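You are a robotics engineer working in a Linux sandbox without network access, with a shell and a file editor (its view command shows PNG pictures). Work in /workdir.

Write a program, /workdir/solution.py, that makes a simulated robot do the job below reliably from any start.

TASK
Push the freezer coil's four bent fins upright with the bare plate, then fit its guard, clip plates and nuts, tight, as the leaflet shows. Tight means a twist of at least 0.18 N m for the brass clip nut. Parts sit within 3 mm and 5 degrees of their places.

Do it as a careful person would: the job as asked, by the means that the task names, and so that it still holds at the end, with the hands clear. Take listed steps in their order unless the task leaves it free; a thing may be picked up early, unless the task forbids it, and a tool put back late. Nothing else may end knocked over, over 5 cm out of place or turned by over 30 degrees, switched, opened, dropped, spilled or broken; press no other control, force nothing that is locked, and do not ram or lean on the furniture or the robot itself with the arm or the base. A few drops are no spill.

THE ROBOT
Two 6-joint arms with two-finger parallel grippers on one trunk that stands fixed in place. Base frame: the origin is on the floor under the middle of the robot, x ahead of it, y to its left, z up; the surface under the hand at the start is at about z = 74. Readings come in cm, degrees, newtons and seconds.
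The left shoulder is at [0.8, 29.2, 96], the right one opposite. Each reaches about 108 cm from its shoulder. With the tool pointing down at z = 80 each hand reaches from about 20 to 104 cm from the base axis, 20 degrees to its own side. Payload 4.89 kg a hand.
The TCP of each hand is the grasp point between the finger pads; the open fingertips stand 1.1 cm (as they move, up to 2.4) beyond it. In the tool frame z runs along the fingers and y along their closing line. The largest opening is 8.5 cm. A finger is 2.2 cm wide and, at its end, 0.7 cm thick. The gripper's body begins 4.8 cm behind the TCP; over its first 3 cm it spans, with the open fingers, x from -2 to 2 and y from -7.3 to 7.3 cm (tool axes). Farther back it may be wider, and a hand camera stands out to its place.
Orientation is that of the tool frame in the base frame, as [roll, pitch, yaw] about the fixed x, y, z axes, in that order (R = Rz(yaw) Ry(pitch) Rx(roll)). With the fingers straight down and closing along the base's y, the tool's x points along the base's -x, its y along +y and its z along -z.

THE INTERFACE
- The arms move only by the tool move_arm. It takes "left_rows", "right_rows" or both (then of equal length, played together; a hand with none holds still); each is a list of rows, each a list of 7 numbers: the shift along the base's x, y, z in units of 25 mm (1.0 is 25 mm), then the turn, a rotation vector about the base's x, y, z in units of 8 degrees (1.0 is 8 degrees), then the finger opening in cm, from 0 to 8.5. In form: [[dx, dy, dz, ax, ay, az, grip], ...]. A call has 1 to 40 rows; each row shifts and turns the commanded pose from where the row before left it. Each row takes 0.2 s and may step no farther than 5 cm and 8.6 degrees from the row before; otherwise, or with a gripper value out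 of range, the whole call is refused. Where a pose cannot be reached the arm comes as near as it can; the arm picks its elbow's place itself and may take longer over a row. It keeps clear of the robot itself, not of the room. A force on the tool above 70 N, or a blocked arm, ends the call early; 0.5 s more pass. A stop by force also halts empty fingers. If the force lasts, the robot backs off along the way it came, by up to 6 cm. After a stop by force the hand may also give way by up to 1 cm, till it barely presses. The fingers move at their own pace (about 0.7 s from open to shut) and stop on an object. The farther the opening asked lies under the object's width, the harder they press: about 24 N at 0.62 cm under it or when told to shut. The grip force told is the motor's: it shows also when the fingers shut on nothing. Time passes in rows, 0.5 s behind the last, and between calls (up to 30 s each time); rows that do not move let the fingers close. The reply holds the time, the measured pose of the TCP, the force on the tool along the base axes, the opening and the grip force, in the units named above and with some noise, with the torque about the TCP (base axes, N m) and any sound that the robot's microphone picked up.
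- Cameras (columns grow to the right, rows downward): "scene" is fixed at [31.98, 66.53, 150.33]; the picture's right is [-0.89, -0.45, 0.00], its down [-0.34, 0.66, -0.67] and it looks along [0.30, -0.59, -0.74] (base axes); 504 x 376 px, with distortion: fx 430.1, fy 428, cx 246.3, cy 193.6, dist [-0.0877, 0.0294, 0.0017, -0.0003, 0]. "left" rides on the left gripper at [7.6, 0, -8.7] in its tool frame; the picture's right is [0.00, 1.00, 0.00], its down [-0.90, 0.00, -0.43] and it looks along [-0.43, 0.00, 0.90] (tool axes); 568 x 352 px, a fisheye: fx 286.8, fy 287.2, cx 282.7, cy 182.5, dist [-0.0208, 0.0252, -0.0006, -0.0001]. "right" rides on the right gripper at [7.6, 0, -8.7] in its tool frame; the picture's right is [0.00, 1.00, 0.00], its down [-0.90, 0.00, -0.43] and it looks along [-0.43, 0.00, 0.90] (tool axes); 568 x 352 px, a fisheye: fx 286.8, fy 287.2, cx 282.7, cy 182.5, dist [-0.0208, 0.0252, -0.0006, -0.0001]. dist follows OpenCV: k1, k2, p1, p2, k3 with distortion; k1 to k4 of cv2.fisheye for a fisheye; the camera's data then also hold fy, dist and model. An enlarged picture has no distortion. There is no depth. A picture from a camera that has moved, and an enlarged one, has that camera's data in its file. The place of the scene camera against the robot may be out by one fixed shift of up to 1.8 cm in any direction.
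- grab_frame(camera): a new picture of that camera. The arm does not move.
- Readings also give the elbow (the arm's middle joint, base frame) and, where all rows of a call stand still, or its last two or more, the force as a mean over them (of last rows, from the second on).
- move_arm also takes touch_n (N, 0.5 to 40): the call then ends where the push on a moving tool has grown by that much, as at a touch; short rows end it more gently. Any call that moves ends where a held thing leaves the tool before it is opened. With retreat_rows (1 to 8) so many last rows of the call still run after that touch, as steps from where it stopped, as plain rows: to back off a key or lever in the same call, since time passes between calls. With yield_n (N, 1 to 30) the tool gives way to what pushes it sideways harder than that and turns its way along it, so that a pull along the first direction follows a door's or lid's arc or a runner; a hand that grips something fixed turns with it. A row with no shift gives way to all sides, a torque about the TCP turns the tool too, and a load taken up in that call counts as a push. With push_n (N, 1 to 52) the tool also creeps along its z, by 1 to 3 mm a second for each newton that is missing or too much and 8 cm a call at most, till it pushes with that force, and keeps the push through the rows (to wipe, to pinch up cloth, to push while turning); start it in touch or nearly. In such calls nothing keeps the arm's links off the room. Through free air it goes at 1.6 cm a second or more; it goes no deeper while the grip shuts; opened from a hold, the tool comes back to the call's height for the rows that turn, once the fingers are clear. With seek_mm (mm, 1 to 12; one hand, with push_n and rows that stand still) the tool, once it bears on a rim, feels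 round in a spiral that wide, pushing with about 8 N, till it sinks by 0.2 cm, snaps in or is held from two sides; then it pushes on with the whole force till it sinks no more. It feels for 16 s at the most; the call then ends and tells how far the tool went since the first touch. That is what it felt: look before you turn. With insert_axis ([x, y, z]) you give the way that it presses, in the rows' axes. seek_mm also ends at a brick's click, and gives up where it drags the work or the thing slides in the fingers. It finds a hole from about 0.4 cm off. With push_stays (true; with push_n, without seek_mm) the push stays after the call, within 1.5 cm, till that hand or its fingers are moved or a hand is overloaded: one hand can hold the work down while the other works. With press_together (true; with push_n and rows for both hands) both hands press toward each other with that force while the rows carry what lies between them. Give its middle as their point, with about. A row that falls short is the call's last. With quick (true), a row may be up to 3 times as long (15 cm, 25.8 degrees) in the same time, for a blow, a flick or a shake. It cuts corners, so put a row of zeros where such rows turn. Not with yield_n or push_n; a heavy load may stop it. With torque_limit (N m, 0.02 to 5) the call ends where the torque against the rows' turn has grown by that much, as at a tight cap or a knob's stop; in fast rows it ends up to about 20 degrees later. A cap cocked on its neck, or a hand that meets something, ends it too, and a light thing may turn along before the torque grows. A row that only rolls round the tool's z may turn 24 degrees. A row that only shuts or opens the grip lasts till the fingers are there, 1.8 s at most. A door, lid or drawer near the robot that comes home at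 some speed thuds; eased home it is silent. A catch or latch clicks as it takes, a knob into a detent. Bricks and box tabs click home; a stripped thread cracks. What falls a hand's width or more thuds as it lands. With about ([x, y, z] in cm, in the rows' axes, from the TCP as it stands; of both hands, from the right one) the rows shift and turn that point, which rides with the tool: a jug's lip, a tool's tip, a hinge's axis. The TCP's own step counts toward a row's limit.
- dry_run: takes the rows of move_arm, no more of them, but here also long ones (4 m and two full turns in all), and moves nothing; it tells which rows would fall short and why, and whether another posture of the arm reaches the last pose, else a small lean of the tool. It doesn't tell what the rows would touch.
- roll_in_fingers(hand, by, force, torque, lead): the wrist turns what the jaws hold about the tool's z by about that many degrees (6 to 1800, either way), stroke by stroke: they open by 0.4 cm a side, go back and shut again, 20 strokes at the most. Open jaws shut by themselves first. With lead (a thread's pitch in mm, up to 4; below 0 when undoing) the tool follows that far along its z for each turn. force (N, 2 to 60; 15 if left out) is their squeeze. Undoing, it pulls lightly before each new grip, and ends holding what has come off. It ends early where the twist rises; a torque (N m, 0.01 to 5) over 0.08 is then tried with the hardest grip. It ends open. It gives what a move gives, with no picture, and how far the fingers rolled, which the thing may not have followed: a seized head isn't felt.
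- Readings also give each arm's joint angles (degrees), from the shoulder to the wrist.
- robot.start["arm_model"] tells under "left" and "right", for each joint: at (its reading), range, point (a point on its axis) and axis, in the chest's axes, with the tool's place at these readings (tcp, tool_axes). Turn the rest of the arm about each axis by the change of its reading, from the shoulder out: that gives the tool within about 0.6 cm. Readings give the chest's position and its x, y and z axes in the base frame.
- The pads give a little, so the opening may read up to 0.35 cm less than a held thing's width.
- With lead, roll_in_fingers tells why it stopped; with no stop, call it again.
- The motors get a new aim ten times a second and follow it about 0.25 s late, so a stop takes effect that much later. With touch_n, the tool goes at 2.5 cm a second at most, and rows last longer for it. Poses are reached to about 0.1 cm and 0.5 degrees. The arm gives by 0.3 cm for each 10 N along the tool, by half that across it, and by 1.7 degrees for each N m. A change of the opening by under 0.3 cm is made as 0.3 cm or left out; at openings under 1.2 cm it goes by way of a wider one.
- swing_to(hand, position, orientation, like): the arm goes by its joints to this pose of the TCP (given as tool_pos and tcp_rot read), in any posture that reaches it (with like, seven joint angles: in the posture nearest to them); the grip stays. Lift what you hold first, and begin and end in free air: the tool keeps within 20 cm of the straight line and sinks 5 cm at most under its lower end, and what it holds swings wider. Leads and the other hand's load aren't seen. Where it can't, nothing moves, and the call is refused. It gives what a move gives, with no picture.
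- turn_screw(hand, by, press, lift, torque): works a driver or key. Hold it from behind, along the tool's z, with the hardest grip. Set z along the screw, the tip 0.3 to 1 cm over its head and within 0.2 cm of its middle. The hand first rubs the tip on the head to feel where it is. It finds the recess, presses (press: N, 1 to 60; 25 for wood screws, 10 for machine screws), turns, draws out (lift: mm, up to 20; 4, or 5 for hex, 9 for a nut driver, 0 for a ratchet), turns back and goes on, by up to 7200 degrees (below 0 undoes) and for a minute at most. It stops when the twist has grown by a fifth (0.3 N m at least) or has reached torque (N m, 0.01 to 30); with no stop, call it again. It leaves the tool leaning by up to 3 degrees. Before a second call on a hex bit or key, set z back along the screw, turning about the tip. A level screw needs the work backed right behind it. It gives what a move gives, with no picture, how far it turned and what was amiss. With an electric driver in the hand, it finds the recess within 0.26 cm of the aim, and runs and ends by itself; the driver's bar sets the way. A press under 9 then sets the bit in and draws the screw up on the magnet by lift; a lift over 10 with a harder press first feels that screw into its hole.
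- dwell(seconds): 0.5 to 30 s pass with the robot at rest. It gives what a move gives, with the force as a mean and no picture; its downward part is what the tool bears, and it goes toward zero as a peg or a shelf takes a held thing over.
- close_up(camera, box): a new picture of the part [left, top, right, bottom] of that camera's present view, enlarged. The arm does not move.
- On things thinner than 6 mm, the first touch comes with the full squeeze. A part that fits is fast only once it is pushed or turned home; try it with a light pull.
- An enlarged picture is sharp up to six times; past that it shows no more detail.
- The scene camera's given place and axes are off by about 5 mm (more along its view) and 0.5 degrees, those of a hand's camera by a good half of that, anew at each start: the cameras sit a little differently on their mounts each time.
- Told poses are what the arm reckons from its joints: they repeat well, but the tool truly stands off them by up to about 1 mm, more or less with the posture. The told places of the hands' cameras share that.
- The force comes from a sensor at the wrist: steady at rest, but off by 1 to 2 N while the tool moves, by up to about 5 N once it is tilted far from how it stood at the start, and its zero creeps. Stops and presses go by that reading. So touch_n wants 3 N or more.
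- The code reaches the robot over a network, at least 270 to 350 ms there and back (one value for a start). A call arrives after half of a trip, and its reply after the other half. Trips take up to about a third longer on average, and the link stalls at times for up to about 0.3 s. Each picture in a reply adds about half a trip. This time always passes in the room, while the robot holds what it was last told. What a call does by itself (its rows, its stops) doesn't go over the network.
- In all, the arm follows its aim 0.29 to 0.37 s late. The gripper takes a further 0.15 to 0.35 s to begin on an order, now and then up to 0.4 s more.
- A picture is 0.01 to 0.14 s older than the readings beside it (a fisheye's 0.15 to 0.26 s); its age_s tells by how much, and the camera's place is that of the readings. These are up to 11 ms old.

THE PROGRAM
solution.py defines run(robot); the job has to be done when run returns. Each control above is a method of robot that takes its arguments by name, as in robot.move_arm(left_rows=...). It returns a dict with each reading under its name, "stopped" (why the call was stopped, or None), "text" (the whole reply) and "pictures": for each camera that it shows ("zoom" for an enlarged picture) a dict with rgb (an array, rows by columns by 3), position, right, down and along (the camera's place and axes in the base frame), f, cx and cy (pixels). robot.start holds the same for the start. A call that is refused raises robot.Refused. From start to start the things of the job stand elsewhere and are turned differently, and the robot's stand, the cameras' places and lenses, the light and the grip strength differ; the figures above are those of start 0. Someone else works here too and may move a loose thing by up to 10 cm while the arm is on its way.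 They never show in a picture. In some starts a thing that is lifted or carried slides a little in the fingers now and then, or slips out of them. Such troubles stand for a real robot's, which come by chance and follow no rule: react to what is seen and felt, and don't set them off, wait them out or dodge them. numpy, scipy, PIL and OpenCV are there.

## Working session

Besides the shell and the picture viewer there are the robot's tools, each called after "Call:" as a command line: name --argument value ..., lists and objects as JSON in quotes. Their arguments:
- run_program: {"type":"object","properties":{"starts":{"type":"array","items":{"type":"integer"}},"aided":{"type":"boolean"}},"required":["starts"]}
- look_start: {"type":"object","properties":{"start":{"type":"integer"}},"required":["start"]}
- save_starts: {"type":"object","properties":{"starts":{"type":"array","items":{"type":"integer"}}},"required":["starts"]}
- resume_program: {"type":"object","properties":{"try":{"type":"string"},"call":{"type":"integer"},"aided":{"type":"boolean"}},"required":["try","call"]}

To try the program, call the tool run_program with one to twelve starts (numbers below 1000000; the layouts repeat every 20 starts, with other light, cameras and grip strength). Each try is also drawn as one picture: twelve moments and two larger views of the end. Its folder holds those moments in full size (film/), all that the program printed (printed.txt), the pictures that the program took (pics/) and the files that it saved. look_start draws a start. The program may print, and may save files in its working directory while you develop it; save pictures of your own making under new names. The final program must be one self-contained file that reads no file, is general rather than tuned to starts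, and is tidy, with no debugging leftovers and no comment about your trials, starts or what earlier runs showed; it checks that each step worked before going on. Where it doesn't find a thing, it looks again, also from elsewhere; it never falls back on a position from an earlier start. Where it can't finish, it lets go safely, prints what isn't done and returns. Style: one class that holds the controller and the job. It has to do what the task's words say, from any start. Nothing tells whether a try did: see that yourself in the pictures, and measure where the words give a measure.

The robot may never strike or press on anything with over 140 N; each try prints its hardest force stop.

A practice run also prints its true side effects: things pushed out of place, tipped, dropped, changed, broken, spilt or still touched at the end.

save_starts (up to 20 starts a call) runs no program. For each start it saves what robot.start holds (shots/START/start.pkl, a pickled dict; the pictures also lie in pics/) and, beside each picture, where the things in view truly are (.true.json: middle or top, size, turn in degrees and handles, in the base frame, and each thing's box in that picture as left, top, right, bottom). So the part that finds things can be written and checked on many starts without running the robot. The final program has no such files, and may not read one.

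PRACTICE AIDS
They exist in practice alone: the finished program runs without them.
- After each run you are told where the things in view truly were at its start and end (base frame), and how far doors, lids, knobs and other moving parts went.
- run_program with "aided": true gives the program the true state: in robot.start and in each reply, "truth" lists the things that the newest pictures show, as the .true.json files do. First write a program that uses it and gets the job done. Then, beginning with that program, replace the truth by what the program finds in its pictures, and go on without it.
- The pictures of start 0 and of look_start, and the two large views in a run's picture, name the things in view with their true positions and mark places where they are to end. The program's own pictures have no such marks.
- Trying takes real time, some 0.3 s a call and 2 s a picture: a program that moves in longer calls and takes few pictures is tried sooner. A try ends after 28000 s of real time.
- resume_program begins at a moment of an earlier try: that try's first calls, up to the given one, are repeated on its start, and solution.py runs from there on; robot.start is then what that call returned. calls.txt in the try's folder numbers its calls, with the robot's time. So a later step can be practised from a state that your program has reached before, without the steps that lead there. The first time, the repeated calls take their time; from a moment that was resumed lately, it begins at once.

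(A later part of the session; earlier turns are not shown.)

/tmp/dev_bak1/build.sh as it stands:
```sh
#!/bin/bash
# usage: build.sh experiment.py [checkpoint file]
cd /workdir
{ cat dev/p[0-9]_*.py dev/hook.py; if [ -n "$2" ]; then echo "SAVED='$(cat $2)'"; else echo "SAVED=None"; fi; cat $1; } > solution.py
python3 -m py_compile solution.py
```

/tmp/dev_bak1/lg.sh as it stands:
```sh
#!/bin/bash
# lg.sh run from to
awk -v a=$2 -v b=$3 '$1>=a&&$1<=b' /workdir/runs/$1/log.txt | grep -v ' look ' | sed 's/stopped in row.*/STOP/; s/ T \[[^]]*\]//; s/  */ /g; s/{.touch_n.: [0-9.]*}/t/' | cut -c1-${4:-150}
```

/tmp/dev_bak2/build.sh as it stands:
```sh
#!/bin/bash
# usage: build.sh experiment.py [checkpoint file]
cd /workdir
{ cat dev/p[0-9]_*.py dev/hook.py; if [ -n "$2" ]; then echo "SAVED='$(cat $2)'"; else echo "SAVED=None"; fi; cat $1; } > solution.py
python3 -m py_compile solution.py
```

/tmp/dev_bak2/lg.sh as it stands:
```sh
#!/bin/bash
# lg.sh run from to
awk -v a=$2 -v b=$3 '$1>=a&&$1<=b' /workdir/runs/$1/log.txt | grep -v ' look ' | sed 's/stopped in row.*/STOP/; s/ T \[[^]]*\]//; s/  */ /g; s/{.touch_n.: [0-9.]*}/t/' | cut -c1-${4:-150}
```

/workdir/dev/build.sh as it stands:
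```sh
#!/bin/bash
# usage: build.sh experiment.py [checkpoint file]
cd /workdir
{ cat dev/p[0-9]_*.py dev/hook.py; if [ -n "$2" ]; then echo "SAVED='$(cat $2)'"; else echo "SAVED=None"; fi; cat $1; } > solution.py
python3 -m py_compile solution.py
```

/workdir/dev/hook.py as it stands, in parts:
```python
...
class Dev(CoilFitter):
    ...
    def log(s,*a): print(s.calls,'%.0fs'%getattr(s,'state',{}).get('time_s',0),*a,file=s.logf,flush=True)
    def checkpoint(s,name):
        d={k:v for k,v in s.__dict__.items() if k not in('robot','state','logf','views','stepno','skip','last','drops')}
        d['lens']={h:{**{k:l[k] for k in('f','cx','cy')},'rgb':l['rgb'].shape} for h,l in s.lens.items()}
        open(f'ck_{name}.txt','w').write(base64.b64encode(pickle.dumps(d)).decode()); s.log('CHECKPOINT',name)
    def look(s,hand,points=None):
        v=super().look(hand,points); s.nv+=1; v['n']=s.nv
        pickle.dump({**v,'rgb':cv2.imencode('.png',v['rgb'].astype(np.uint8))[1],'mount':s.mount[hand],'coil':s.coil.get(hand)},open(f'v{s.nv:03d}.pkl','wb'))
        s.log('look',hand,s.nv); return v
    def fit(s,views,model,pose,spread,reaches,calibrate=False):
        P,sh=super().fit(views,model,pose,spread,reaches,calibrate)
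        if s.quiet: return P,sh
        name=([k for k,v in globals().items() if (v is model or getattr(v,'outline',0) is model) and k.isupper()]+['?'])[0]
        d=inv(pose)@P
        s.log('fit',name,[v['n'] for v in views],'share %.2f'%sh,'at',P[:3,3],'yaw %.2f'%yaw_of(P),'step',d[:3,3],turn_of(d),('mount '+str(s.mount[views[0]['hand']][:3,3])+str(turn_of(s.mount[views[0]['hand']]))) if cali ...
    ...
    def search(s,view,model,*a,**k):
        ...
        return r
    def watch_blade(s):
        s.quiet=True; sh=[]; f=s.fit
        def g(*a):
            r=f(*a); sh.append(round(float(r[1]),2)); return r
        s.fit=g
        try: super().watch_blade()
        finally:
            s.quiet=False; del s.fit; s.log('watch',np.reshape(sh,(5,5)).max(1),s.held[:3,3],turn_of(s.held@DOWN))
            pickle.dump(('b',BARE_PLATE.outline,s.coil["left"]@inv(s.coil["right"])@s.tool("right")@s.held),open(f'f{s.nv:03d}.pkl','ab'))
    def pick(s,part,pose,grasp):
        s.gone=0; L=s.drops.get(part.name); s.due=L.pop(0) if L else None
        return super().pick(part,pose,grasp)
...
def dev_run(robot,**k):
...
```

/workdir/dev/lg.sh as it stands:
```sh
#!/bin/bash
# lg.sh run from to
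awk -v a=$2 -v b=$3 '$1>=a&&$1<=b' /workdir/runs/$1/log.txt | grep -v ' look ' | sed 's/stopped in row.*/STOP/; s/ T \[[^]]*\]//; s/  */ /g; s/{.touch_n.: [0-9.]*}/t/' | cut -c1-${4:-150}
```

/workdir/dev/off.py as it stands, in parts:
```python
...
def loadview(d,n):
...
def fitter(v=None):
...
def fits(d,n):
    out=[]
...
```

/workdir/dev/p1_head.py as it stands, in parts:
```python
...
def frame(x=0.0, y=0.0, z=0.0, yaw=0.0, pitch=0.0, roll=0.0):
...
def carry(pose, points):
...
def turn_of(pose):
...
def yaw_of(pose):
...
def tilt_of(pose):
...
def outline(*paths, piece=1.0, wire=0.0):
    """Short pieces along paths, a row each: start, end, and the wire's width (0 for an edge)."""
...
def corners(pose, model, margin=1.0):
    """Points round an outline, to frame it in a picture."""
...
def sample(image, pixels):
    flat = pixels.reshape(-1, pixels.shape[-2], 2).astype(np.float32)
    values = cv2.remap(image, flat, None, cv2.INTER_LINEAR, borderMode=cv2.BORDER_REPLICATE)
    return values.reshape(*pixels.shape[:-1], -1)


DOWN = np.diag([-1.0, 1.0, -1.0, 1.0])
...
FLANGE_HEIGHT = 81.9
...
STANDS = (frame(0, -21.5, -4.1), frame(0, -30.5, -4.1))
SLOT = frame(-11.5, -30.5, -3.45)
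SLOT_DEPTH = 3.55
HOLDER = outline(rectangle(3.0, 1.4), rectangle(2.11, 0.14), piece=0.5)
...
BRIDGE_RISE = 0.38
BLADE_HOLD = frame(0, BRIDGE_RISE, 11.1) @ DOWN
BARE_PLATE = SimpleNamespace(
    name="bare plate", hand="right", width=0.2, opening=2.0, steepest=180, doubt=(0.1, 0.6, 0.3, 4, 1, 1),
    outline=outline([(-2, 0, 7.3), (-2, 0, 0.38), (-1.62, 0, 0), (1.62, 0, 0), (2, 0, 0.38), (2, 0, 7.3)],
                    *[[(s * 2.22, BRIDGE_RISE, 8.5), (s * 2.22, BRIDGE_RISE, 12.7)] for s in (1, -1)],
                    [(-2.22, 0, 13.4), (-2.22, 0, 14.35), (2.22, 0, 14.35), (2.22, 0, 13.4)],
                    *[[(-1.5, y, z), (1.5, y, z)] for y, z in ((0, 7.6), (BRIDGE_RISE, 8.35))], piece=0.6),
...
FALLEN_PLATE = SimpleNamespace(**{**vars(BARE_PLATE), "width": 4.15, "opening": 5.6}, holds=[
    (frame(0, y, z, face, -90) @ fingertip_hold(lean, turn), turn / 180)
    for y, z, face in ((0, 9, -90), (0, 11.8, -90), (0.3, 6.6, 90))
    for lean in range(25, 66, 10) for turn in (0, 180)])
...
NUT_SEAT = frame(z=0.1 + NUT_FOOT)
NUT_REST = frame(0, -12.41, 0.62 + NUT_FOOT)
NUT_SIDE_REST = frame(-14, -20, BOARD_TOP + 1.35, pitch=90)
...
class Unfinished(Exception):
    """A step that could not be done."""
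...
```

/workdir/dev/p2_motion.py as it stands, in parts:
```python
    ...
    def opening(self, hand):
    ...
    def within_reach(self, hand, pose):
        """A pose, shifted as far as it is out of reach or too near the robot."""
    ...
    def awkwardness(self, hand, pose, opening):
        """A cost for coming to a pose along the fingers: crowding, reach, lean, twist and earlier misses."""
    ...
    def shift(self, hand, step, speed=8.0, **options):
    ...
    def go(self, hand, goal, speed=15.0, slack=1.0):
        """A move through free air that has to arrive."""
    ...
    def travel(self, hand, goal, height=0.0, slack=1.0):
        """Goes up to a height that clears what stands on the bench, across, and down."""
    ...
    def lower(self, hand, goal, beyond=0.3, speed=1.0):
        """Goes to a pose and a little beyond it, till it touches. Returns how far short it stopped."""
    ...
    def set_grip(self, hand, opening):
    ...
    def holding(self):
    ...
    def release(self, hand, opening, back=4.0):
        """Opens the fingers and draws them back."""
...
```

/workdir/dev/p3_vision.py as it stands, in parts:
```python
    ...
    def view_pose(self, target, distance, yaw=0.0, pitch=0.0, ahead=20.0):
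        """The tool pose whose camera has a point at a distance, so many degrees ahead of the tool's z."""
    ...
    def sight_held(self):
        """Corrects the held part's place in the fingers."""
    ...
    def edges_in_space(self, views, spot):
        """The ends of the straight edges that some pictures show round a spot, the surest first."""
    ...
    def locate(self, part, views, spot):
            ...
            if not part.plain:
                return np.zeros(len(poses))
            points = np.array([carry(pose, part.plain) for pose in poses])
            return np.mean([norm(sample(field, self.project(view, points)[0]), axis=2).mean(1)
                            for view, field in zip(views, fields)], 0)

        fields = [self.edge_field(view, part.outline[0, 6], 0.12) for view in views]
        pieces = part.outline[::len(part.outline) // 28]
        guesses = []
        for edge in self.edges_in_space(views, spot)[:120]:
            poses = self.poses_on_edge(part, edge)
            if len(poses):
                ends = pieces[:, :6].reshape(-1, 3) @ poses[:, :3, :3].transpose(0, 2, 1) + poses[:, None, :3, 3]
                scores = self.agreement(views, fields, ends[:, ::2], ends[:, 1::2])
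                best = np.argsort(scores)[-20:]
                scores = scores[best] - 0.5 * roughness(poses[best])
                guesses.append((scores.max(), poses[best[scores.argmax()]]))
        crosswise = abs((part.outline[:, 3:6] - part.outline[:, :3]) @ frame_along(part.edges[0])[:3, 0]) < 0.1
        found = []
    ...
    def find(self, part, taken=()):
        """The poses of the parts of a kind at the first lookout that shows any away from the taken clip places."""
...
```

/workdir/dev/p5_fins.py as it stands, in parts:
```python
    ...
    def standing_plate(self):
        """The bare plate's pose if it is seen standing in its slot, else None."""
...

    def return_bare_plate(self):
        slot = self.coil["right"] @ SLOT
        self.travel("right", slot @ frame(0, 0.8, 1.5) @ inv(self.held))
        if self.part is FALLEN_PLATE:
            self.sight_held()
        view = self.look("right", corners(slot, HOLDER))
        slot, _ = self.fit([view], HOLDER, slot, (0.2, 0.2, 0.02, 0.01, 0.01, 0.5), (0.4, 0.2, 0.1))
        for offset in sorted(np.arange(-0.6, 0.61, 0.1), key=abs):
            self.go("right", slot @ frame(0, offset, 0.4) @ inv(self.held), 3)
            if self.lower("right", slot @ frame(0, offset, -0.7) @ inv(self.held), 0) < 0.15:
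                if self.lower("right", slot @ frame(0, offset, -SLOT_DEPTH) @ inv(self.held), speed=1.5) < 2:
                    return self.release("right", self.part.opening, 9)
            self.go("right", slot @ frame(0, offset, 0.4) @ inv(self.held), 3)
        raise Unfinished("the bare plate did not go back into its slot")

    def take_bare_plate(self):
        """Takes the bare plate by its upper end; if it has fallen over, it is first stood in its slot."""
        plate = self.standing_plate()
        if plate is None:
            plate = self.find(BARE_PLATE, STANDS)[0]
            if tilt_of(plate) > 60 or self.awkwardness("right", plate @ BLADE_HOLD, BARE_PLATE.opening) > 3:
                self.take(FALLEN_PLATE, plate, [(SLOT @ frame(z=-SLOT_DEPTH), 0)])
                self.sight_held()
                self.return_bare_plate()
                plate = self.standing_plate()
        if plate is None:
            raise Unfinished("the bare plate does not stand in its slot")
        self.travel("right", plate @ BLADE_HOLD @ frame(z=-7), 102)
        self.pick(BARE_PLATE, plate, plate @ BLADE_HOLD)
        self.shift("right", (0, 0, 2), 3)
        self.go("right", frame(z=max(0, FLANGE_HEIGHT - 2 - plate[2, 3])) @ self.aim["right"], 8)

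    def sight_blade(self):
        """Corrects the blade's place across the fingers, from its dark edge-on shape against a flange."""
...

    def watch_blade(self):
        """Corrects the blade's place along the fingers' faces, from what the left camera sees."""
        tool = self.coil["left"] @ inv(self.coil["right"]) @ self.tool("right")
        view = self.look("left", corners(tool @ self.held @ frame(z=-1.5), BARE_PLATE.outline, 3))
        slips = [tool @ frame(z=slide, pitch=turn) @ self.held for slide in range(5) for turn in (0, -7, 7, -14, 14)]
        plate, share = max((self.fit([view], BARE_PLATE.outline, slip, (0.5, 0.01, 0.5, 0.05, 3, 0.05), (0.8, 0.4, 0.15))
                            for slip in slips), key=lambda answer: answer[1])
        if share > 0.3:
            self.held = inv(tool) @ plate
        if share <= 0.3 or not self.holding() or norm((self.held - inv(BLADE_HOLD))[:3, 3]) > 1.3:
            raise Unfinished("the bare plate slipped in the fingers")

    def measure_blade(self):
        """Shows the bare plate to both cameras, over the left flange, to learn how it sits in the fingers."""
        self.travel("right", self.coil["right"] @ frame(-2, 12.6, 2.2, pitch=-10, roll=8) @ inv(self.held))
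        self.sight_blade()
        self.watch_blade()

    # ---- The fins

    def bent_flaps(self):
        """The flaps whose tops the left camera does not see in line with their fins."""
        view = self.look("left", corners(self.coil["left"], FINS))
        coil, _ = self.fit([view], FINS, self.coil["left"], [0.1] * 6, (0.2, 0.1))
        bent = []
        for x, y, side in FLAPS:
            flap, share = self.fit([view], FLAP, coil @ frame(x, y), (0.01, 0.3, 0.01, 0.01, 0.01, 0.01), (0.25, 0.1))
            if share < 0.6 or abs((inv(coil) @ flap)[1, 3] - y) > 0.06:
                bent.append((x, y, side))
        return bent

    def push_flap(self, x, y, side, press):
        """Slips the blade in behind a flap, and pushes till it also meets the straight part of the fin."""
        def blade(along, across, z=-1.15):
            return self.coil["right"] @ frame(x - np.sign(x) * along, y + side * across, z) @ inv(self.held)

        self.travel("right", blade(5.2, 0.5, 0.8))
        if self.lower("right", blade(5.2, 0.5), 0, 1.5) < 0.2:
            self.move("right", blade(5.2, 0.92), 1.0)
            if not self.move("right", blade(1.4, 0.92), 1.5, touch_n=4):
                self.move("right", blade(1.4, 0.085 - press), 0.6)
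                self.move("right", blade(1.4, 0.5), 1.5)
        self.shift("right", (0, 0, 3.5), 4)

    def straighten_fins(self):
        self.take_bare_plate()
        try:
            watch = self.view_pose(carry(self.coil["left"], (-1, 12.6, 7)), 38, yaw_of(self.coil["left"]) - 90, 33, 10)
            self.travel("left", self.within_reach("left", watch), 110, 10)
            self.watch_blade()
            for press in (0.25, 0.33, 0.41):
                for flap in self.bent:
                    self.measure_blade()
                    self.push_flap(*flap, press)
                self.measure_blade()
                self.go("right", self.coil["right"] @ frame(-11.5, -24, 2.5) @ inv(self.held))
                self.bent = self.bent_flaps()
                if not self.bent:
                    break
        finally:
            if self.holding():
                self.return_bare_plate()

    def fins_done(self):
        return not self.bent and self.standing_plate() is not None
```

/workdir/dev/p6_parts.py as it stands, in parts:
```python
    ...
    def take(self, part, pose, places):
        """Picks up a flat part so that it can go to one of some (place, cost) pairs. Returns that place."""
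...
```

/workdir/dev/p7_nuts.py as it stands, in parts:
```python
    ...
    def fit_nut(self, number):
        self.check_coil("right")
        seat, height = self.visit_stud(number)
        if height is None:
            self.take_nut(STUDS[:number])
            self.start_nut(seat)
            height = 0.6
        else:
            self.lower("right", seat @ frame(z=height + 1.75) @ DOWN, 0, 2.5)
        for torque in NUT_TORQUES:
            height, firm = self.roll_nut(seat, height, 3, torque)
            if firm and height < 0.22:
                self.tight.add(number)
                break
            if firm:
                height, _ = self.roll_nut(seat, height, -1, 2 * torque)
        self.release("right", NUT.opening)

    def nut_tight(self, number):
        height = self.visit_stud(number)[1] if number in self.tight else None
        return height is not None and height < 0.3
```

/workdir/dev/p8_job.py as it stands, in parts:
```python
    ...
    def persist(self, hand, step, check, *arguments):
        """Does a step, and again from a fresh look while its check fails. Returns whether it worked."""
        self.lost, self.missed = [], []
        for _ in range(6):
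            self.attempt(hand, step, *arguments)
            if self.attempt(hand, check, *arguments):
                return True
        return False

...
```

```bash
cd /workdir && cp -r dev /tmp/dev_bak3 && python3 - <<'E'
import re
def sub(f,a,b):
    s=open(f).read(); assert s.count(a)==1,(f,a,s.count(a)); open(f,'w').write(s.replace(a,b))
sub('dev/p1_head.py','''    values = cv2.remap(image, flat, None, cv2.INTER_LINEAR, borderMode=cv2.BORDER_REPLICATE)
    return values.reshape(*pixels.shape[:-1], -1)''','''    values = [cv2.remap(image, rows, None, cv2.INTER_LINEAR, borderMode=cv2.BORDER_REPLICATE)
              for rows in np.array_split(flat, 1 + len(flat) // 30000)]
    return np.vstack(values).reshape(*pixels.shape[:-1], -1)''')
sub('dev/p1_head.py','''BLADE_HOLD = frame(0, BRIDGE_RISE, 11.1) @ DOWN
''','''BLADE_HOLD = frame(0, BRIDGE_RISE, 11.1) @ DOWN
BLADE_CLEARANCE = 4.5  # how high its tip is carried over the coil
''')
sub('dev/p3_vision.py','''        guesses = []
        for edge in self.edges_in_space(views, spot)[:120]:
''','''        longest = np.ptp(part.outline[:, :3], axis=0).max() + 1
        guesses = []
        for edge in [edge for edge in self.edges_in_space(views, spot) if norm(edge[1] - edge[0]) < longest][:120]:
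''')
sub('dev/p7_nuts.py','if firm and height < 0.22:','if firm and height < NUT_GAP:')
sub('dev/p7_nuts.py','height is not None and height < 0.3','height is not None and height < NUT_GAP')
sub('dev/p1_head.py','NUT_REST =','NUT_GAP = 0.33  # a nut that is seen higher above its seat than this is not home\nNUT_REST =')
s=open('dev/p5_fins.py').read()
a=s.index('    def return_bare_plate'); b=s.index('    def take_bare_plate')
s=s[:a]+'''    def insert_bare_plate(self):
        """Feels for the slot with the bare plate's tip and leaves the plate in it. Returns whether that worked."""
        def tip(across, height):
            return slot @ frame(0, across, height) @ inv(self.held)

        slot = self.coil["right"] @ SLOT
        self.travel("right", tip(0.8, BLADE_CLEARANCE))
        if self.lower("right", tip(0.8, 1.5), 0, 2.5) > 0.2:
            return False
        if self.part is FALLEN_PLATE:
            self.sight_held()
        view = self.look("right", corners(slot, HOLDER))
        slot, _ = self.fit([view], HOLDER, slot, (0.2, 0.2, 0.02, 0.01, 0.01, 0.5), (0.4, 0.2, 0.1))
        short = self.lower("right", tip(0.8, 0), 0.6)
        if not self.state["stopped"]:
            return False
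        self.held = self.held @ frame(z=-short)
        self.go("right", tip(0.8, 0.5), 3)
        for across in sorted(np.arange(-0.6, 0.61, 0.04), key=abs):
            self.go("right", tip(across, 0.5), 3)
            if self.lower("right", tip(across, -0.7), 0) < 0.15:
                if self.lower("right", tip(across, -SLOT_DEPTH), speed=1.5) < 2:
                    self.release("right", self.part.opening, 9)
                    return True
            self.go("right", tip(across, 0.5), 3)
        return False

'''+s[b:]
s=s.replace('''                self.return_bare_plate()
                plate = self.standing_plate()
''','''                plate = self.standing_plate() if self.insert_bare_plate() else None
''')
a=s.index('    def watch_blade'); b=s.index('    # ---- The fins')
s=s[:a]+'''    def watch_blade(self):
        """Corrects the blade's place along the fingers' faces by the left camera. Returns whether it sits well."""
        tool = self.coil["left"] @ inv(self.coil["right"]) @ self.tool("right")
        view = self.look("left", corners(tool @ self.held @ frame(z=-1.5), BARE_PLATE.outline, 3))
        slips = [tool @ frame(z=slide, pitch=turn) @ self.held for slide in range(5) for turn in (0, -7, 7, -14, 14)]
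        plate, share = max((self.fit([view], BARE_PLATE.outline, slip, (0.5, 0.01, 0.5, 0.05, 3, 0.05), (0.8, 0.4, 0.15))
                            for slip in slips), key=lambda answer: answer[1])
        sits_well = share > 0.3 and norm((plate - tool @ inv(BLADE_HOLD))[:3, 3]) < 1.3
        if sits_well:
            self.held = inv(tool) @ plate
        return sits_well

    def blade_flat(self):
        """Whether the fingers lie flat on the bare plate's faces."""
        return self.holding() and self.opening("right") < BARE_PLATE.width + 0.15

    def regrip_blade(self, spot):
        """Stands the bare plate on its tip between loose fingers, and grips it anew."""
        self.travel("right", spot @ frame(z=BLADE_CLEARANCE + 1) @ BLADE_HOLD)
        self.lower("right", spot @ BLADE_HOLD, 2)
        self.set_grip("right", 1.4)
        self.go("right", spot @ BLADE_HOLD, 2.5)
        self.set_grip("right", 0.0)
        self.held = inv(BLADE_HOLD)

    def measure_blade(self):
        """Shows the bare plate to both cameras over the left flange, to learn how it sits in the fingers."""
        spot = self.coil["right"] @ frame(-2, 12.6)
        for _ in range(3):
            shown = spot @ frame(z=2.2, pitch=-10, roll=8) @ inv(self.held)
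            self.travel("right", frame(z=BLADE_CLEARANCE - 1.8) @ shown)
            if self.blade_flat() and self.lower("right", shown, 0, 2.5) < 0.2:
                self.sight_blade()
                if self.watch_blade():
                    return
            if self.holding():
                self.regrip_blade(spot)
        raise Unfinished("the bare plate slipped in the fingers")

    def return_bare_plate(self):
        for _ in range(3):
            if self.blade_flat() and self.insert_bare_plate():
                return
            self.measure_blade()
        raise Unfinished("the bare plate did not go back into its slot")

'''+s[b:]
s=s.replace('''        self.travel("right", blade(5.2, 0.5, 0.8))
        if self.lower("right", blade(5.2, 0.5), 0, 1.5) < 0.2:''','''        self.travel("right", blade(5.2, 0.5, BLADE_CLEARANCE))
        if self.blade_flat() and self.lower("right", blade(5.2, 0.5), 0, 1.5) < 0.2:''')
s=s.replace('''        self.shift("right", (0, 0, 3.5), 4)

    def straighten''','''        self.shift("right", (0, 0, 2), 4)

    def straighten''')
a=s.index('        self.take_bare_plate()\n        try'); b=s.index('    def fins_done')
s=s[:a]+'''        self.take_bare_plate()
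        try:
            watch = self.view_pose(carry(self.coil["left"], (-1, 12.6, 7)), 38, yaw_of(self.coil["left"]) - 90, 33, 10)
            self.travel("left", self.within_reach("left", watch), 110, 10)
            for press in (0.25, 0.33, 0.41):
                for flap in self.bent:
                    self.measure_blade()
                    self.push_flap(*flap, press)
                self.measure_blade()
                self.travel("right", self.coil["right"] @ frame(-11.5, -24, BLADE_CLEARANCE) @ inv(self.held))
                self.bent = self.bent_flaps()
                if not self.bent:
                    break
        finally:
            if self.holding():
                self.return_bare_plate()

'''+s[b:]
open('dev/p5_fins.py','w').write(s)
sub('dev/hook.py','try: super().watch_blade()','try: return super().watch_blade()')
sub('dev/hook.py','''    def pick(s,part''','''    slides={}; measures=0
    def measure_blade(s):
        super().measure_blade(); s.measures+=1
        if s.measures in s.slides:
            dz,dx=s.slides[s.measures]; held=s.held; spot=s.coil['right']@frame(-2,12.6)
            s.travel('right',spot@frame(z=1)@BLADE_HOLD); s.lower('right',spot@BLADE_HOLD,1); s.set_grip('right',1.0)
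            s.go('right',spot@frame(z=dz)@BLADE_HOLD@frame(pitch=dx),2.5); s.set_grip('right',0.0); s.shift('right',(0,0,1),3); s.log('INJECTED slide',dz,dx)
    def pick(s,part''')
sub('dev/hook.py',"'last','drops')","'last','drops','slides')")
E
grep -n "CHECKP" runs/018_start87/log.txt runs/018_start71/log.txt; sed -n 1,200p dev/p5_fins.py | sed -n 38,62p
```

```text
runs/018_start87/log.txt:41:27 54s CHECKPOINT 1
runs/018_start87/log.txt:75:50 101s CHECKPOINT 2
runs/018_start71/log.txt:41:27 47s CHECKPOINT 1
runs/018_start71/log.txt:74:49 92s CHECKPOINT 2
runs/018_start71/log.txt:221:180 354s CHECKPOINT 3
runs/018_start71/log.txt:266:214 440s CHECKPOINT 4
runs/018_start71/log.txt:347:277 583s CHECKPOINT 5
runs/018_start71/log.txt:424:336 720s CHECKPOINT 6
runs/018_start71/log.txt:495:386 1017s CHECKPOINT 7
runs/018_start71/log.txt:571:434 1256s CHECKPOINT 8
    def take_bare_plate(self):
        """Takes the bare plate by its upper end; if it has fallen over, it is first stood in its slot."""
        plate = self.standing_plate()
        if plate is None:
            plate = self.find(BARE_PLATE, STANDS)[0]
            if tilt_of(plate) > 60 or self.awkwardness("right", plate @ BLADE_HOLD, BARE_PLATE.opening) > 3:
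                self.take(FALLEN_PLATE, plate, [(SLOT @ frame(z=-SLOT_DEPTH), 0)])
                self.sight_held()
                plate = self.standing_plate() if self.insert_bare_plate() else None
        if plate is None:
            raise Unfinished("the bare plate does not stand in its slot")
        self.travel("right", plate @ BLADE_HOLD @ frame(z=-7), 102)
        self.pick(BARE_PLATE, plate, plate @ BLADE_HOLD)
        self.shift("right", (0, 0, 2), 3)
        self.go("right", frame(z=max(0, FLANGE_HEIGHT - 2 - plate[2, 3])) @ self.aim["right"], 8)

    def sight_blade(self):
        """Corrects the blade's place across the fingers, from its dark edge-on shape against a flange."""
        plate = self.tool("right") @ self.held
        view = self.look("right", carry(plate, [(-2, y, z) for y in (-1, 1) for z in (-1, 7.5)]))
        grey = cv2.GaussianBlur(np.log(view["rgb"] + 25), (0, 0), 1.2)
        slopes = np.gradient(grey, axis=1)
        side = np.sign((inv(plate) @ view["camera"] @ self.mount["right"])[1, 3])
        sides = np.array([np.linspace((-2, -0.05 * side, 0.5), (-2, -0.05 * side, 7), 20),
                          np.linspace((-1.5, 0.05 * side, 0), (1.4, 0.05 * side, 0), 20)])
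```

```bash
cd /workdir && python3 - <<'E'
def sub(f,a,b):
    s=open(f).read(); assert s.count(a)==1,(f,a,s.count(a)); open(f,'w').write(s.replace(a,b))
s=open('dev/p5_fins.py').read()
a=s.index('    def take_bare_plate'); b=s.index('    def sight_blade')
s=s[:a]+'''    def stand_bare_plate(self, plate):
        """Takes the fallen bare plate by its edges and stands it in its slot."""
        self.take(FALLEN_PLATE, plate, [(SLOT @ frame(z=-SLOT_DEPTH), 0)])
        self.sight_held()
        if not self.insert_bare_plate():
            raise Unfinished("the fallen bare plate did not go into its slot")

    def take_bare_plate(self, plate):
        """Takes the bare plate by its upper end and draws it clear of the coil."""
        self.travel("right", plate @ BLADE_HOLD @ frame(z=-7), 102)
        self.pick(BARE_PLATE, plate, plate @ BLADE_HOLD)
        self.shift("right", (0, 0, 2), 3)
        self.go("right", frame(z=max(0, FLANGE_HEIGHT - 2 - plate[2, 3])) @ self.aim["right"], 8)

'''+s[b:]
s=s.replace('''        self.take_bare_plate()
        try''','''        plate = self.standing_plate()
        if plate is None:
            plate = self.find(BARE_PLATE, STANDS)[0]
            if tilt_of(plate) > 60 or self.awkwardness("right", plate @ BLADE_HOLD, BARE_PLATE.opening) > 3:
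                return self.stand_bare_plate(plate)
        self.take_bare_plate(plate)
        try''')
open('dev/p5_fins.py','w').write(s)
sub('dev/p8_job.py','range(6)','range(9)')
E
cat > /tmp/e.py <<'E'
def run(robot): dev_run(robot,last=3,slides={1:(2.3,0),3:(1.0,5),7:(2.6,0),8:(0.9,0)})
E
dev/build.sh /tmp/e.py runs/018_start87/ck_2.txt; head -3 runs/018_start87/calls.txt
```

```text
1 1.5 s move_arm
2 5.9 s move_arm
3 8.3 s move_arm
```

Call:
resume_program --try "018_start87" --call 50

```text
start 87: the program ran to its end; ended at 973 s after 408 calls; force stops 0; side effects: none; picture: runs/019_start87/film.png
truly, at the start (base frame, cm): wire guard middle [43.3, 54.4, 76.2], turned 7.0 degrees; padded clip plate middle [51.3, -0.1, 78.0], turned 9.0 degrees; padded clip plate middle [52.6, -9.0, 78.0], turned 9.0 degrees; brass clip nut middle [33.9, -7.1, 75.7], turned 84.0 degrees; brass clip nut middle [28.0, 4.3, 75.3], turned 102.0 degrees; second bent freezer fin middle [49.0, 22.6, 80.7], turned to 22.0 degrees (shut 0.0, open 33.0); standing bare plate middle [38.3, -10.9, 82.1], turned 99.0 degrees; freezer coil leaflet middle [73.2, 20.9, 87.3], turned -78.0 degrees; first bent freezer fin middle [39.9, 24.6, 80.7], turned to 22.0 degrees (shut 0.0, open 33.0); freezer coil middle [45.0, 20.7, 78.9], turned -81.0 degrees; fourth bent freezer fin middle [49.4, 16.0, 80.7], turned to 22.0 degrees (shut 0.0, open 33.0); third bent freezer fin middle [42.1, 18.5, 80.7], turned to 22.0 degrees (shut 0.0, open 33.0); green kit board middle [42.6, 20.3, 76.2], turned -81.0 degrees; folded work shirt middle [54.1, -36.0, 76.9], turned -80.0 degrees; short return bend middle [49.7, 75.7, 76.7], turned -81.0 degrees; short return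 bend middle [55.2, 76.5, 76.7], turned -81.0 degrees
truly, at the end (base frame, cm): wire guard middle [43.3, 54.4, 76.2], turned 7.0 degrees; padded clip plate middle [51.3, -0.1, 78.0], turned 9.0 degrees; padded clip plate middle [52.6, -9.0, 78.0], turned 9.0 degrees; brass clip nut middle [33.9, -7.2, 75.7], turned 84.0 degrees; brass clip nut middle [28.0, 4.3, 75.3], turned 102.0 degrees; standing bare plate middle [38.2, -10.9, 82.1], turned 99.0 degrees; short return bend middle [49.7, 75.7, 76.7], turned -81.0 degrees; folded work shirt middle [54.1, -36.0, 76.9], turned -80.0 degrees; short return bend middle [48.6, 83.2, 76.7], turned -81.0 degrees; short return bend middle [55.2, 76.5, 76.7], turned -81.0 degrees; folded work shirt middle [55.7, -35.3, 74.9], turned -83.0 degrees; short return bend middle [54.0, 84.1, 76.7], turned -81.0 degrees; tall crossover bend middle [60.0, 81.1, 77.6], turned -81.0 degrees; collared gas stub middle [65.9, 79.0, 77.4], turned 99.0 degrees; necked liquid stub middle [65.0, 84.9, 77.1], turned 99.0 degrees
truly, parts that move: second bent freezer fin turns from 0 (shut) to 33 (open) degrees: 22 at the start, -1.3 to 22 on the way, -1.3 at the end; first bent freezer fin turns from 0 (shut) to 33 (open) degrees: 22 at the start, 0 to 22 on the way, 0 at the end; fourth bent freezer fin turns from 0 (shut) to 33 (open) degrees: 22 at the start, -0.4 to 22 on the way, -0.4 at the end; third bent freezer fin turns from 0 (shut) to 33 (open) degrees: 22 at the start, -0.4 to 22 on the way, -0.4 at the end
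Mishap: the bare plate slipped in the fingers.
STOP
458 973.0
```

```bash
cd /workdir && grep -E "MISHAP|CHECKP|watch|INJECTED" runs/019_start87/log.txt | cut -c1-150; dev/lg.sh 019_start87 60 125 130
```

```text
74 157s watch [0.76 0.59 0.39 0.36 0.24] [-0.04 -0.53 11.03] [1.45 0.03 0.01]
81 173s INJECTED slide 2.3 0
97 203s watch [0.76 0.55 0.41 0.36 0.23] [-0.   -0.67 11.14] [1.82 0.15 0.01]
110 234s watch [0.77 0.65 0.41 0.39 0.29] [ 0.02 -0.56 11.11] [1.59 0.17 0.02]
117 249s INJECTED slide 1.0 5
133 282s watch [0.23 0.15 0.17 0.14 0.15] [ 0.   -0.66 11.09] [1.92 0.   0.  ]
144 306s watch [0.27 0.15 0.18 0.15 0.14] [ 0.   -0.68 11.09] [1.86 0.   0.  ]
255 513s watch [0.29 0.18 0.24 0.14 0.14] [ 0.   -0.64 10.96] [1.8 0.  0. ]
266 538s watch [0.33 0.18 0.17 0.14 0.14] [-1.03 -0.62 10.95] [ 1.91 -2.34  0.19]
277 566s MISHAP the bare plate slipped in the fingers
313 648s watch [0.79 0.59 0.39 0.35 0.23] [ 0.02 -0.51 11.07] [1.51 0.47 0.02]
326 678s watch [0.8  0.67 0.39 0.39 0.2 ] [ 0.   -0.73 11.1 ] [2.65 0.46 0.02]
339 708s watch [0.83 0.61 0.38 0.38 0.27] [ 0.02 -0.57 11.1 ] [1.7  0.5  0.03]
346 725s INJECTED slide 2.6 0
362 756s watch [0.74 0.55 0.41 0.36 0.21] [-0.02 -0.76 11.2 ] [2.12 0.19 0.01]
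369 772s INJECTED slide 0.9 0
385 805s watch [0.74 0.58 0.39 0.36 0.2 ] [ 0.05 -0.63 11.01] [1.82 0.43 0.01]
393 820s watch [0.73 0.62 0.39 0.36 0.26] [ 0.02 -0.54 10.99] [1.53 0.37 0.02]
406 850s watch [0.71 0.62 0.39 0.36 0.27] [ 0.05 -0.63 11.02] [1.83 0.45 0.03]
419 881s watch [0.76 0.65 0.39 0.36 0.24] [ 0.05 -0.59 10.99] [1.83 0.43 0.04]
432 912s watch [0.77 0.64 0.39 0.35 0.23] [ 0.05 -0.65 10.95] [ 2.    0.46 -0.2 ]
456 966s CHECKPOINT 3
60 120s . move r [ 38.21 -10.39 102. ] [-178.5 -0.2 -171.8] F [-0.7, 0.0, -0.5] op 8.53 0.0 
61 123s . move r [ 38.24 -10.44 92.95] [-178.5 -0.2 -171.8] F [0.1, 0.8, -0.1] op 8.53 0.0 
62 125s . move r [ 38.25 -10.44 92.96] [-178.5 -0.2 -171.8] F [0.1, 0.6, -0.1] op 2.0 0.2 
63 128s . move r t [ 38.21 -10.56 86.01] [-178.5 -0.2 -171.8] F [-0.9, 0.3, -0.6] op 2.0 0.0 
64 133s . move r [ 38.21 -10.59 85.99] [-178.8 -0.2 -171.6] F [-0.1, -2.3, -0.7] op 0.24 22.1 
65 135s . move r [ 38.2 -10.52 88.46] [-178.7 -0.2 -171.8] F [-0.8, 1.2, -1.4] op 0.2 22.3 
66 137s . move r [ 38.29 -10.57 90.47] [-178.5 -0.2 -171.8] F [-0.9, 0.0, -1.0] op 0.24 22.0 
67 140s . move r [ 38.22 -10.59 95.47] [-178.5 -0.2 -171.8] F [-0.9, 0.5, -0.9] op 0.2 21.8 
68 142s . move l [ 39.98 68.56 113.46] [-179.8 0.1 179.9] F [0.2, 0.2, -0.6] op 8.53 0.0 
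69 144s . move l [ 39.83 47.43 113.48] [-179.9 33. 98.9] F [0.1, 2.5, 0.2] op 8.53 0.0 
70 148s . move r [ 38.23 -10.57 97.59] [-178.5 -0.2 -171.8] F [-0.7, 0.0, -1.4] op 0.2 21.6 
71 150s . move r [39.38 31.43 97.63] [ 171.9 10.2 -171.4] F [-0.3, 0.4, -0.5] op 0.2 22.0 
72 154s . move r t [39.37 31.42 94.91] [ 171.9 10.2 -171.4] F [-0.3, 0.0, -0.7] op 0.2 22.6 
74 157s watch [0.76 0.59 0.39 0.36 0.24] [-0.04 -0.53 11.03] [1.45 0.03 0.01]
75 157s . move r [41.01 33.21 94.91] [-179.8 -0.3 -171.4] F [-0.7, -0.1, -0.4] op 0.2 21.7 
76 160s . move r [41.04 33.22 93.97] [-179.9 -0.2 -171.4] F [-1.3, 0.0, -0.4] op 0.2 21.8 
77 161s . move r t [40.99 33.23 92.97] [-179.9 -0.2 -171.4] F [-0.5, 0.5, 0.4] op 0.2 21.6 STOP
78 164s . move r [41.1 33.18 92.99] [-179.9 -0.2 -171.4] F [-0.8, 0.1, 0.1] op 0.99 0.1 
79 166s . move r [41. 33.21 95.21] [-179.9 -0.2 -171.4] F [-0.3, 0.2, -0.6] op 0.99 0.0 
80 168s . move r [41. 33.21 95.19] [-179.9 -0.2 -171.4] F [-0.4, 0.2, -0.6] op 0.36 23.3 
81 171s . move r [40.99 33.23 96.19] [-179.9 -0.3 -171.4] F [-0.2, -0.1, -1.5] op 0.36 23.3 
81 173s INJECTED slide 2.3 0
82 173s . move r [40.99 33.23 97.36] [-179.9 -0.3 -171.4] F [-0.3, 0.3, -0.7] op 0.36 23.2 
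83 174s . move r [44.95 25.48 97.37] [ 178.9 -0.2 -171.4] F [-0.2, 0.1, -1.5] op 0.36 23.6 
84 176s . move r [44.95 25.48 99.39] [ 178.9 -0.2 -171.4] F [0.0, 0.8, -0.6] op 0.36 23.4 
85 178s . move r [39.38 31.26 99.41] [ 170.8 9.7 -171.6] F [-0.7, -0.2, -0.4] op 0.36 23.5 
86 180s . move r [39.41 31.24 97.59] [ 170.8 9.7 -171.6] F [0.1, 0.3, -0.2] op 0.36 23.7 
87 182s . move r [39.41 31.25 98.44] [ 170.8 9.7 -171.6] F [0.0, 0.7, -1.4] op 0.36 24.5 
88 183s . move r [41.03 33.17 98.45] [-179.6 -0.1 -171.3] F [-0.1, 0.6, -1.1] op 0.36 23.3 
89 185s . move r t [41.03 33.22 95.07] [-179.7 -0.1 -171.3] F [-0.1, 0.2, 0.9] op 0.36 23.4 STOP
90 190s . move r [41.03 33.22 95.07] [-179.7 -0.1 -171.3] F [-0.3, 0.1, 0.1] op 1.4 0.0 
91 192s . move r [41.08 33.11 92.97] [-179.7 -0.1 -171.3] F [-0.6, -0.2, -0.2] op 1.4 0.0 
92 195s . move r [41.08 33.12 93.06] [-179.7 0. -171.3] F [-0.6, 0.3, 1.6] op 0.24 22.1 
93 197s . move r [41.07 33.11 97.64] [-179.6 -0.1 -171.3] F [-0.1, 0.5, -1.3] op 0.24 21.7 
94 199s . move r [39.45 31.35 97.63] [ 172.4 10. -171.1] F [-0.2, 0.4, -0.9] op 0.24 22.5 
95 201s . move r t [39.47 31.36 94.95] [ 172.4 10. -171.1] F [0.1, 0.1, -0.7] op 0.24 21.8 
97 203s watch [0.76 0.55 0.41 0.36 0.23] [-0. -0.67 11.14] [1.82 0.15 0.01]
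98 203s . move r [39.46 31.36 97.51] [ 172.4 10. -171.1] F [-0.1, 0.2, -1.2] op 0.24 22.6 
99 206s . move r [43.8 22.3 97.53] [ 178.4 0.2 -171.6] F [-0.4, 0.7, -1.0] op 0.24 22.0 
100 208s . move r t [43.76 22.31 91.84] [ 178.4 0.2 -171.6] F [-0.8, -0.1, -0.8] op 0.24 22.2 
101 214s . move r [43.72 22.69 91.81] [ 178.6 0.3 -171.6] F [0.4, -1.1, -0.7] op 0.24 21.5 
102 216s . move r t [47.46 23.19 91.8 ] [ 178.4 0.2 -171.6] F [-1.0, 0.9, -1.2] op 0.24 22.5 
103 220s . move r [47.65 22.25 91.82] [ 177.9 0.2 -171.6] F [-1.0, 3.5, -1.1] op 0.2 21.8 
104 223s . move r [47.56 22.86 91.81] [ 178.4 0.2 -171.6] F [-0.7, 0.3, -1.3] op 0.24 22.4 
105 225s . move r [47.56 22.83 93.85] [ 178.4 0.2 -171.6] F [-0.2, 0.4, -0.8] op 0.24 22.4 
106 227s . move r [47.53 22.84 97.61] [ 178.4 0.2 -171.6] F [-0.6, 0.2, -1.9] op 0.24 22.8 
107 229s . move r [39.33 31.28 97.64] [ 170.4 10.2 -171.3] F [0.0, 0.4, -0.7] op 0.24 22.1 
108 231s . move r t [39.37 31.27 94.92] [ 170.4 10.2 -171.3] F [-0.2, 0.2, 0.2] op 0.24 22.1 
110 234s watch [0.77 0.65 0.41 0.39 0.29] [ 0.02 -0.56 11.11] [1.59 0.17 0.02]
111 234s . move r [41.07 33.17 94.93] [-179.9 -0.1 -171.6] F [0.1, -0.5, -0.6] op 0.24 22.3 
112 237s . move r [41.05 33.17 93.94] [-179.9 0. -171.6] F [-0.3, 0.3, -0.6] op 0.24 21.9 
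113 238s . move r t [41.06 33.19 93.07] [-179.9 0. -171.6] F [-0.4, 0.2, -0.1] op 0.24 22.3 STOP
114 241s . move r [41.06 33.19 93.07] [-179.9 0. -171.6] F [-0.3, 0.1, -0.4] op 0.99 0.1 
115 243s . move r [41.04 33.12 93.91] [-179.6 -4.9 -171.6] F [-0.1, -0.2, -0.4] op 0.99 0.1 
116 245s . move r [41.04 33.13 93.9 ] [-179.7 -4.9 -171.6] F [0.0, 0.1, -0.4] op 0.36 22.6 
117 248s . move r [41.04 33.12 94.92] [-179.7 -4.9 -171.6] F [-0.6, 0.4, -1.1] op 0.36 23.4 
117 249s INJECTED slide 1.0 5
118 249s . move r [41.07 33.18 97.46] [-179.7 -4.9 -171.6] F [-0.4, -0.1, -0.7] op 0.36 23.5 
119 251s . move r [47.09 19.72 97.49] [ 178.7 0. -171.5] F [0.1, 0.7, -0.5] op 0.36 23.8 
120 253s . move r [47.11 19.71 99.47] [ 178.7 0. -171.5] F [-0.1, 0.4, -0.9] op 0.36 23.8 
121 255s . move r [39.42 31.16 99.5 ] [ 170.5 10.2 -171.5] F [0.4, -0.3, -0.3] op 0.36 23.3 
122 258s . move r [39.42 31.18 97.66] [ 170.5 10.2 -171.5] F [0.5, 1.1, -0.3] op 0.36 23.9 
123 259s . move r [39.42 31.16 98.45] [ 170.5 10.2 -171.5] F [0.0, 0.7, -0.7] op 0.36 23.4 
124 261s . move r [41.06 33.17 98.46] [-179.8 0.1 -171.6] F [-1.4, 0.6, -0.8] op 0.36 23.9 
125 263s . move r t [41.03 33.17 93.99] [-179.8 0.1 -171.6] F [-0.3, 0.6, 1.5] op 0.36 23.5 STOP
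```

```bash
cd /workdir && python3 - <<'E'
def sub(f,a,b):
    s=open(f).read(); assert s.count(a)==1,(f,a,s.count(a)); open(f,'w').write(s.replace(a,b))
s=open('dev/p5_fins.py').read()
a=s.index('    def watch_blade'); b=s.index('    def return_bare_plate')
s=s[:a]+'''    def watch_blade(self):
        """Corrects the blade's place along the fingers' faces by the left camera. Returns whether it sits well."""
        tool = self.coil["left"] @ inv(self.coil["right"]) @ self.tool("right")
        plate = tool @ self.held @ frame(z=-1.5)
        view = self.look("left", corners(plate, BARE_PLATE.outline, 3))
        face = BARE_PLATE.outline[:, (0, 2, 1, 3, 5, 4, 6)]
        plate = self.search(view, face, plate @ frame(roll=90), (3.5, 3), range(-18, 19), 0.08)[0][1] @ frame(roll=-90)
        plate, share = self.fit([view], BARE_PLATE.outline, plate, (0.5, 0.01, 0.5, 0.05, 3, 0.05), (0.4, 0.15))
        if share > 0.35:
            self.held = inv(tool) @ plate
        slip = self.held @ BLADE_HOLD
        return share > 0.35 and norm(slip[:3, 3]) < 0.9 and tilt_of(slip) < 6

    def blade_flat(self):
        """Whether the fingers lie flat on the bare plate's faces."""
        return self.holding() and self.opening("right") < BARE_PLATE.width + 0.12

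    def regrip_blade(self, spot):
        """Stands the bare plate on its tip between loose fingers, and grips it anew."""
        self.travel("right", spot @ frame(z=BLADE_CLEARANCE) @ inv(self.held))
        self.lower("right", spot @ inv(self.held), 3)
        self.set_grip("right", 1.4)
        self.go("right", spot @ BLADE_HOLD, 2.5)
        self.set_grip("right", 0.0)
        self.held = inv(BLADE_HOLD)

    def measure_blade(self):
        """Shows the bare plate to both cameras over the left flange, to learn how it sits in the fingers."""
        def shown(height):
            return spot @ frame(z=height, pitch=-10, roll=8) @ inv(self.held)

        spot = self.coil["right"] @ frame(-2, 12.6)
        for _ in range(3):
            self.travel("right", shown(BLADE_CLEARANCE))
            if self.watch_blade() and self.blade_flat():
                self.go("right", shown(2.2), 5)
                return self.sight_blade()
            if self.holding():
                self.regrip_blade(spot)
        raise Unfinished("the bare plate slipped in the fingers")

'''+s[b:]
open('dev/p5_fins.py','w').write(s)
s=open('dev/hook.py').read()
a=s.index('    def watch_blade'); b=s.index('    slides={}')
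s=s[:a]+'''    def watch_blade(s):
        r=super().watch_blade(); s.log('watch',r,s.held[:3,3],turn_of(s.held@DOWN)); return r
'''+s[b:]
open('dev/hook.py','w').write(s)
E
cat > /tmp/w.py <<'E'
exec(open('/workdir/dev/off.py').read())
rng=np.random.default_rng(0)
for d in sorted(os.listdir('runs')):
    out=[]
    for f in sorted(glob.glob(f'runs/{d}/f0*.pkl')):
        n=int(f[-7:-4]); L=[P for name,m,P in fits(d,n) if name in('b','BARE_PLATE')]
        if not L: continue
        v=loadview(d,n)
        if v['hand']!='left' or L[-1][2,3]<82.5: continue
        F=fitter(v); P=L[-1]
        plate=P@frame(rng.uniform(-2,2),0,rng.uniform(-1.5,2),pitch=rng.uniform(-10,10))
        face = BARE_PLATE.outline[:, (0, 2, 1, 3, 5, 4, 6)]
        t=time.time()
        sc,plate = F.search(v, face, plate @ frame(roll=90), (3.5, 3), range(-18, 19), 0.08)[0]; plate=plate @ frame(roll=-90)
        plate, share = F.fit([v], BARE_PLATE.outline, plate, (0.5, 0.01, 0.5, 0.05, 3, 0.05), (0.4, 0.15))
        out.append('%d:%.2f/%.2f/%.2f'%(n,sc,share,norm((plate-P)[:3,3])))
    if out: print(d,*out,'%.1fs'%(time.time()-t))
E
timeout 500 python3 /tmp/w.py; grep -h "op 0\.[0-9]* [1-9][0-9]\." runs/01[0-8]*/log.txt | grep "move r" | grep -o "op 0\.[0-9]*" | sort | uniq -c
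```

```text
009_start7 21:0.54/0.59/0.39 0.4s
011_start0 20:0.50/0.68/0.01 23:0.50/0.65/0.00 26:0.51/0.71/0.01 29:0.51/0.68/0.01 32:0.53/0.67/0.00 0.4s
011_start7 20:0.45/0.58/0.04 23:0.45/0.55/0.02 26:0.48/0.64/0.01 29:0.49/0.64/0.01 32:0.44/0.52/0.01 35:0.45/0.58/0.01 0.4s
014_start23 20:0.44/0.67/0.02 22:0.41/0.65/0.09 24:0.44/0.50/0.01 26:0.44/0.67/0.03 28:0.43/0.56/0.01 0.4s
014_start25 20:0.41/0.50/0.02 22:0.39/0.67/0.00 24:0.42/0.64/0.01 26:0.43/0.68/0.01 28:0.43/0.65/0.01 0.4s
014_start26 20:0.46/0.68/0.01 22:0.44/0.76/0.01 24:0.49/0.70/0.01 26:0.46/0.71/0.02 28:0.45/0.70/0.01 0.4s
014_start27 20:0.24/0.24/3.87 22:0.23/0.35/4.05 0.4s
014_start35 20:0.43/0.50/0.01 22:0.42/0.53/0.01 24:0.46/0.52/0.01 26:0.45/0.62/0.01 28:0.44/0.58/0.01 0.4s
014_start37 20:0.44/0.67/0.01 22:0.43/0.73/0.04 24:0.45/0.59/0.01 26:0.43/0.70/0.01 28:0.43/0.64/0.01 0.4s
014_start38 20:0.43/0.77/0.00 22:0.39/0.67/0.01 24:0.46/0.62/0.01 26:0.42/0.62/0.03 28:0.43/0.56/0.02 0.4s
014_start39 20:0.39/0.65/0.01 22:0.39/0.58/0.01 24:0.43/0.58/0.02 26:0.40/0.59/0.01 28:0.38/0.74/0.02 31:0.39/0.61/0.03 33:0.40/0.50/0.03 0.4s
015_start43 20:0.48/0.64/0.01 22:0.48/0.67/0.01 24:0.48/0.64/0.02 26:0.48/0.62/0.02 28:0.47/0.62/0.01 0.4s
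015_start45 20:0.46/0.61/0.01 22:0.49/0.62/0.00 24:0.47/0.65/0.01 26:0.45/0.62/0.01 28:0.47/0.65/0.00 0.4s
015_start47 20:0.51/0.68/0.01 22:0.50/0.67/0.00 24:0.51/0.65/0.01 26:0.49/0.68/0.00 28:0.49/0.70/0.00 0.4s
015_start48 20:0.48/0.62/0.01 22:0.47/0.64/0.03 24:0.45/0.62/0.01 26:0.44/0.64/0.02 28:0.45/0.67/0.01 0.4s
015_start54 20:0.50/0.64/0.02 22:0.45/0.59/0.01 24:0.49/0.62/0.00 26:0.48/0.61/0.00 28:0.46/0.64/0.01 31:0.47/0.64/0.01 33:0.49/0.65/0.00 0.4s
015_start55 20:0.48/0.67/0.01 22:0.49/0.67/0.00 24:0.49/0.68/0.02 26:0.47/0.71/0.01 28:0.47/0.67/0.01 0.4s
015_start57 20:0.50/0.64/0.01 22:0.50/0.65/0.01 24:0.48/0.65/0.01 26:0.46/0.65/0.01 28:0.46/0.70/0.01 0.4s
015_start59 20:0.45/0.59/0.01 22:0.43/0.67/0.01 24:0.44/0.59/0.01 26:0.45/0.64/0.01 28:0.42/0.68/0.01 0.4s
018_start71 19:0.63/0.67/0.00 21:0.48/0.71/0.00 23:0.49/0.67/0.00 25:0.50/0.70/0.00 27:0.46/0.71/0.00 29:0.48/0.70/0.00 0.4s
018_start87 19:0.61/0.77/0.00 21:0.51/0.79/0.01 23:0.48/0.73/0.00 25:0.50/0.77/0.00 0.4s
019_start87 20:0.50/0.76/0.00 22:0.50/0.76/0.00 24:0.51/0.77/0.00 26:0.52/0.74/1.06 28:0.47/0.73/1.09 31:0.49/0.74/0.97 33:0.46/0.80/0.11 38:0.50/0.80/0.00 40:0.52/0.80/0.00 42:0.51/0.83/0.00 44:0.49/0.74/0.00 46:0.48/0.74/0.00 49:0.51/0.73/0.00 51:0.52/0.71/0.00 53:0.51/0.74/0.00 55:0.49/0.74/0.00 0.4s
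      1 op 0.0
    125 op 0.15
     76 op 0.16
     87 op 0.18
     64 op 0.19
    401 op 0.2
     41 op 0.21
     20 op 0.22
    130 op 0.23
    139 op 0.24
      7 op 0.25
      1 op 0.27
      6 op 0.28
      1 op 0.29
      6 op 0.32
      1 op 0.41
      1 op 0.52
      1 op 0.56
      1 op 0.6
      1 op 0.61
      1 op 0.64
```

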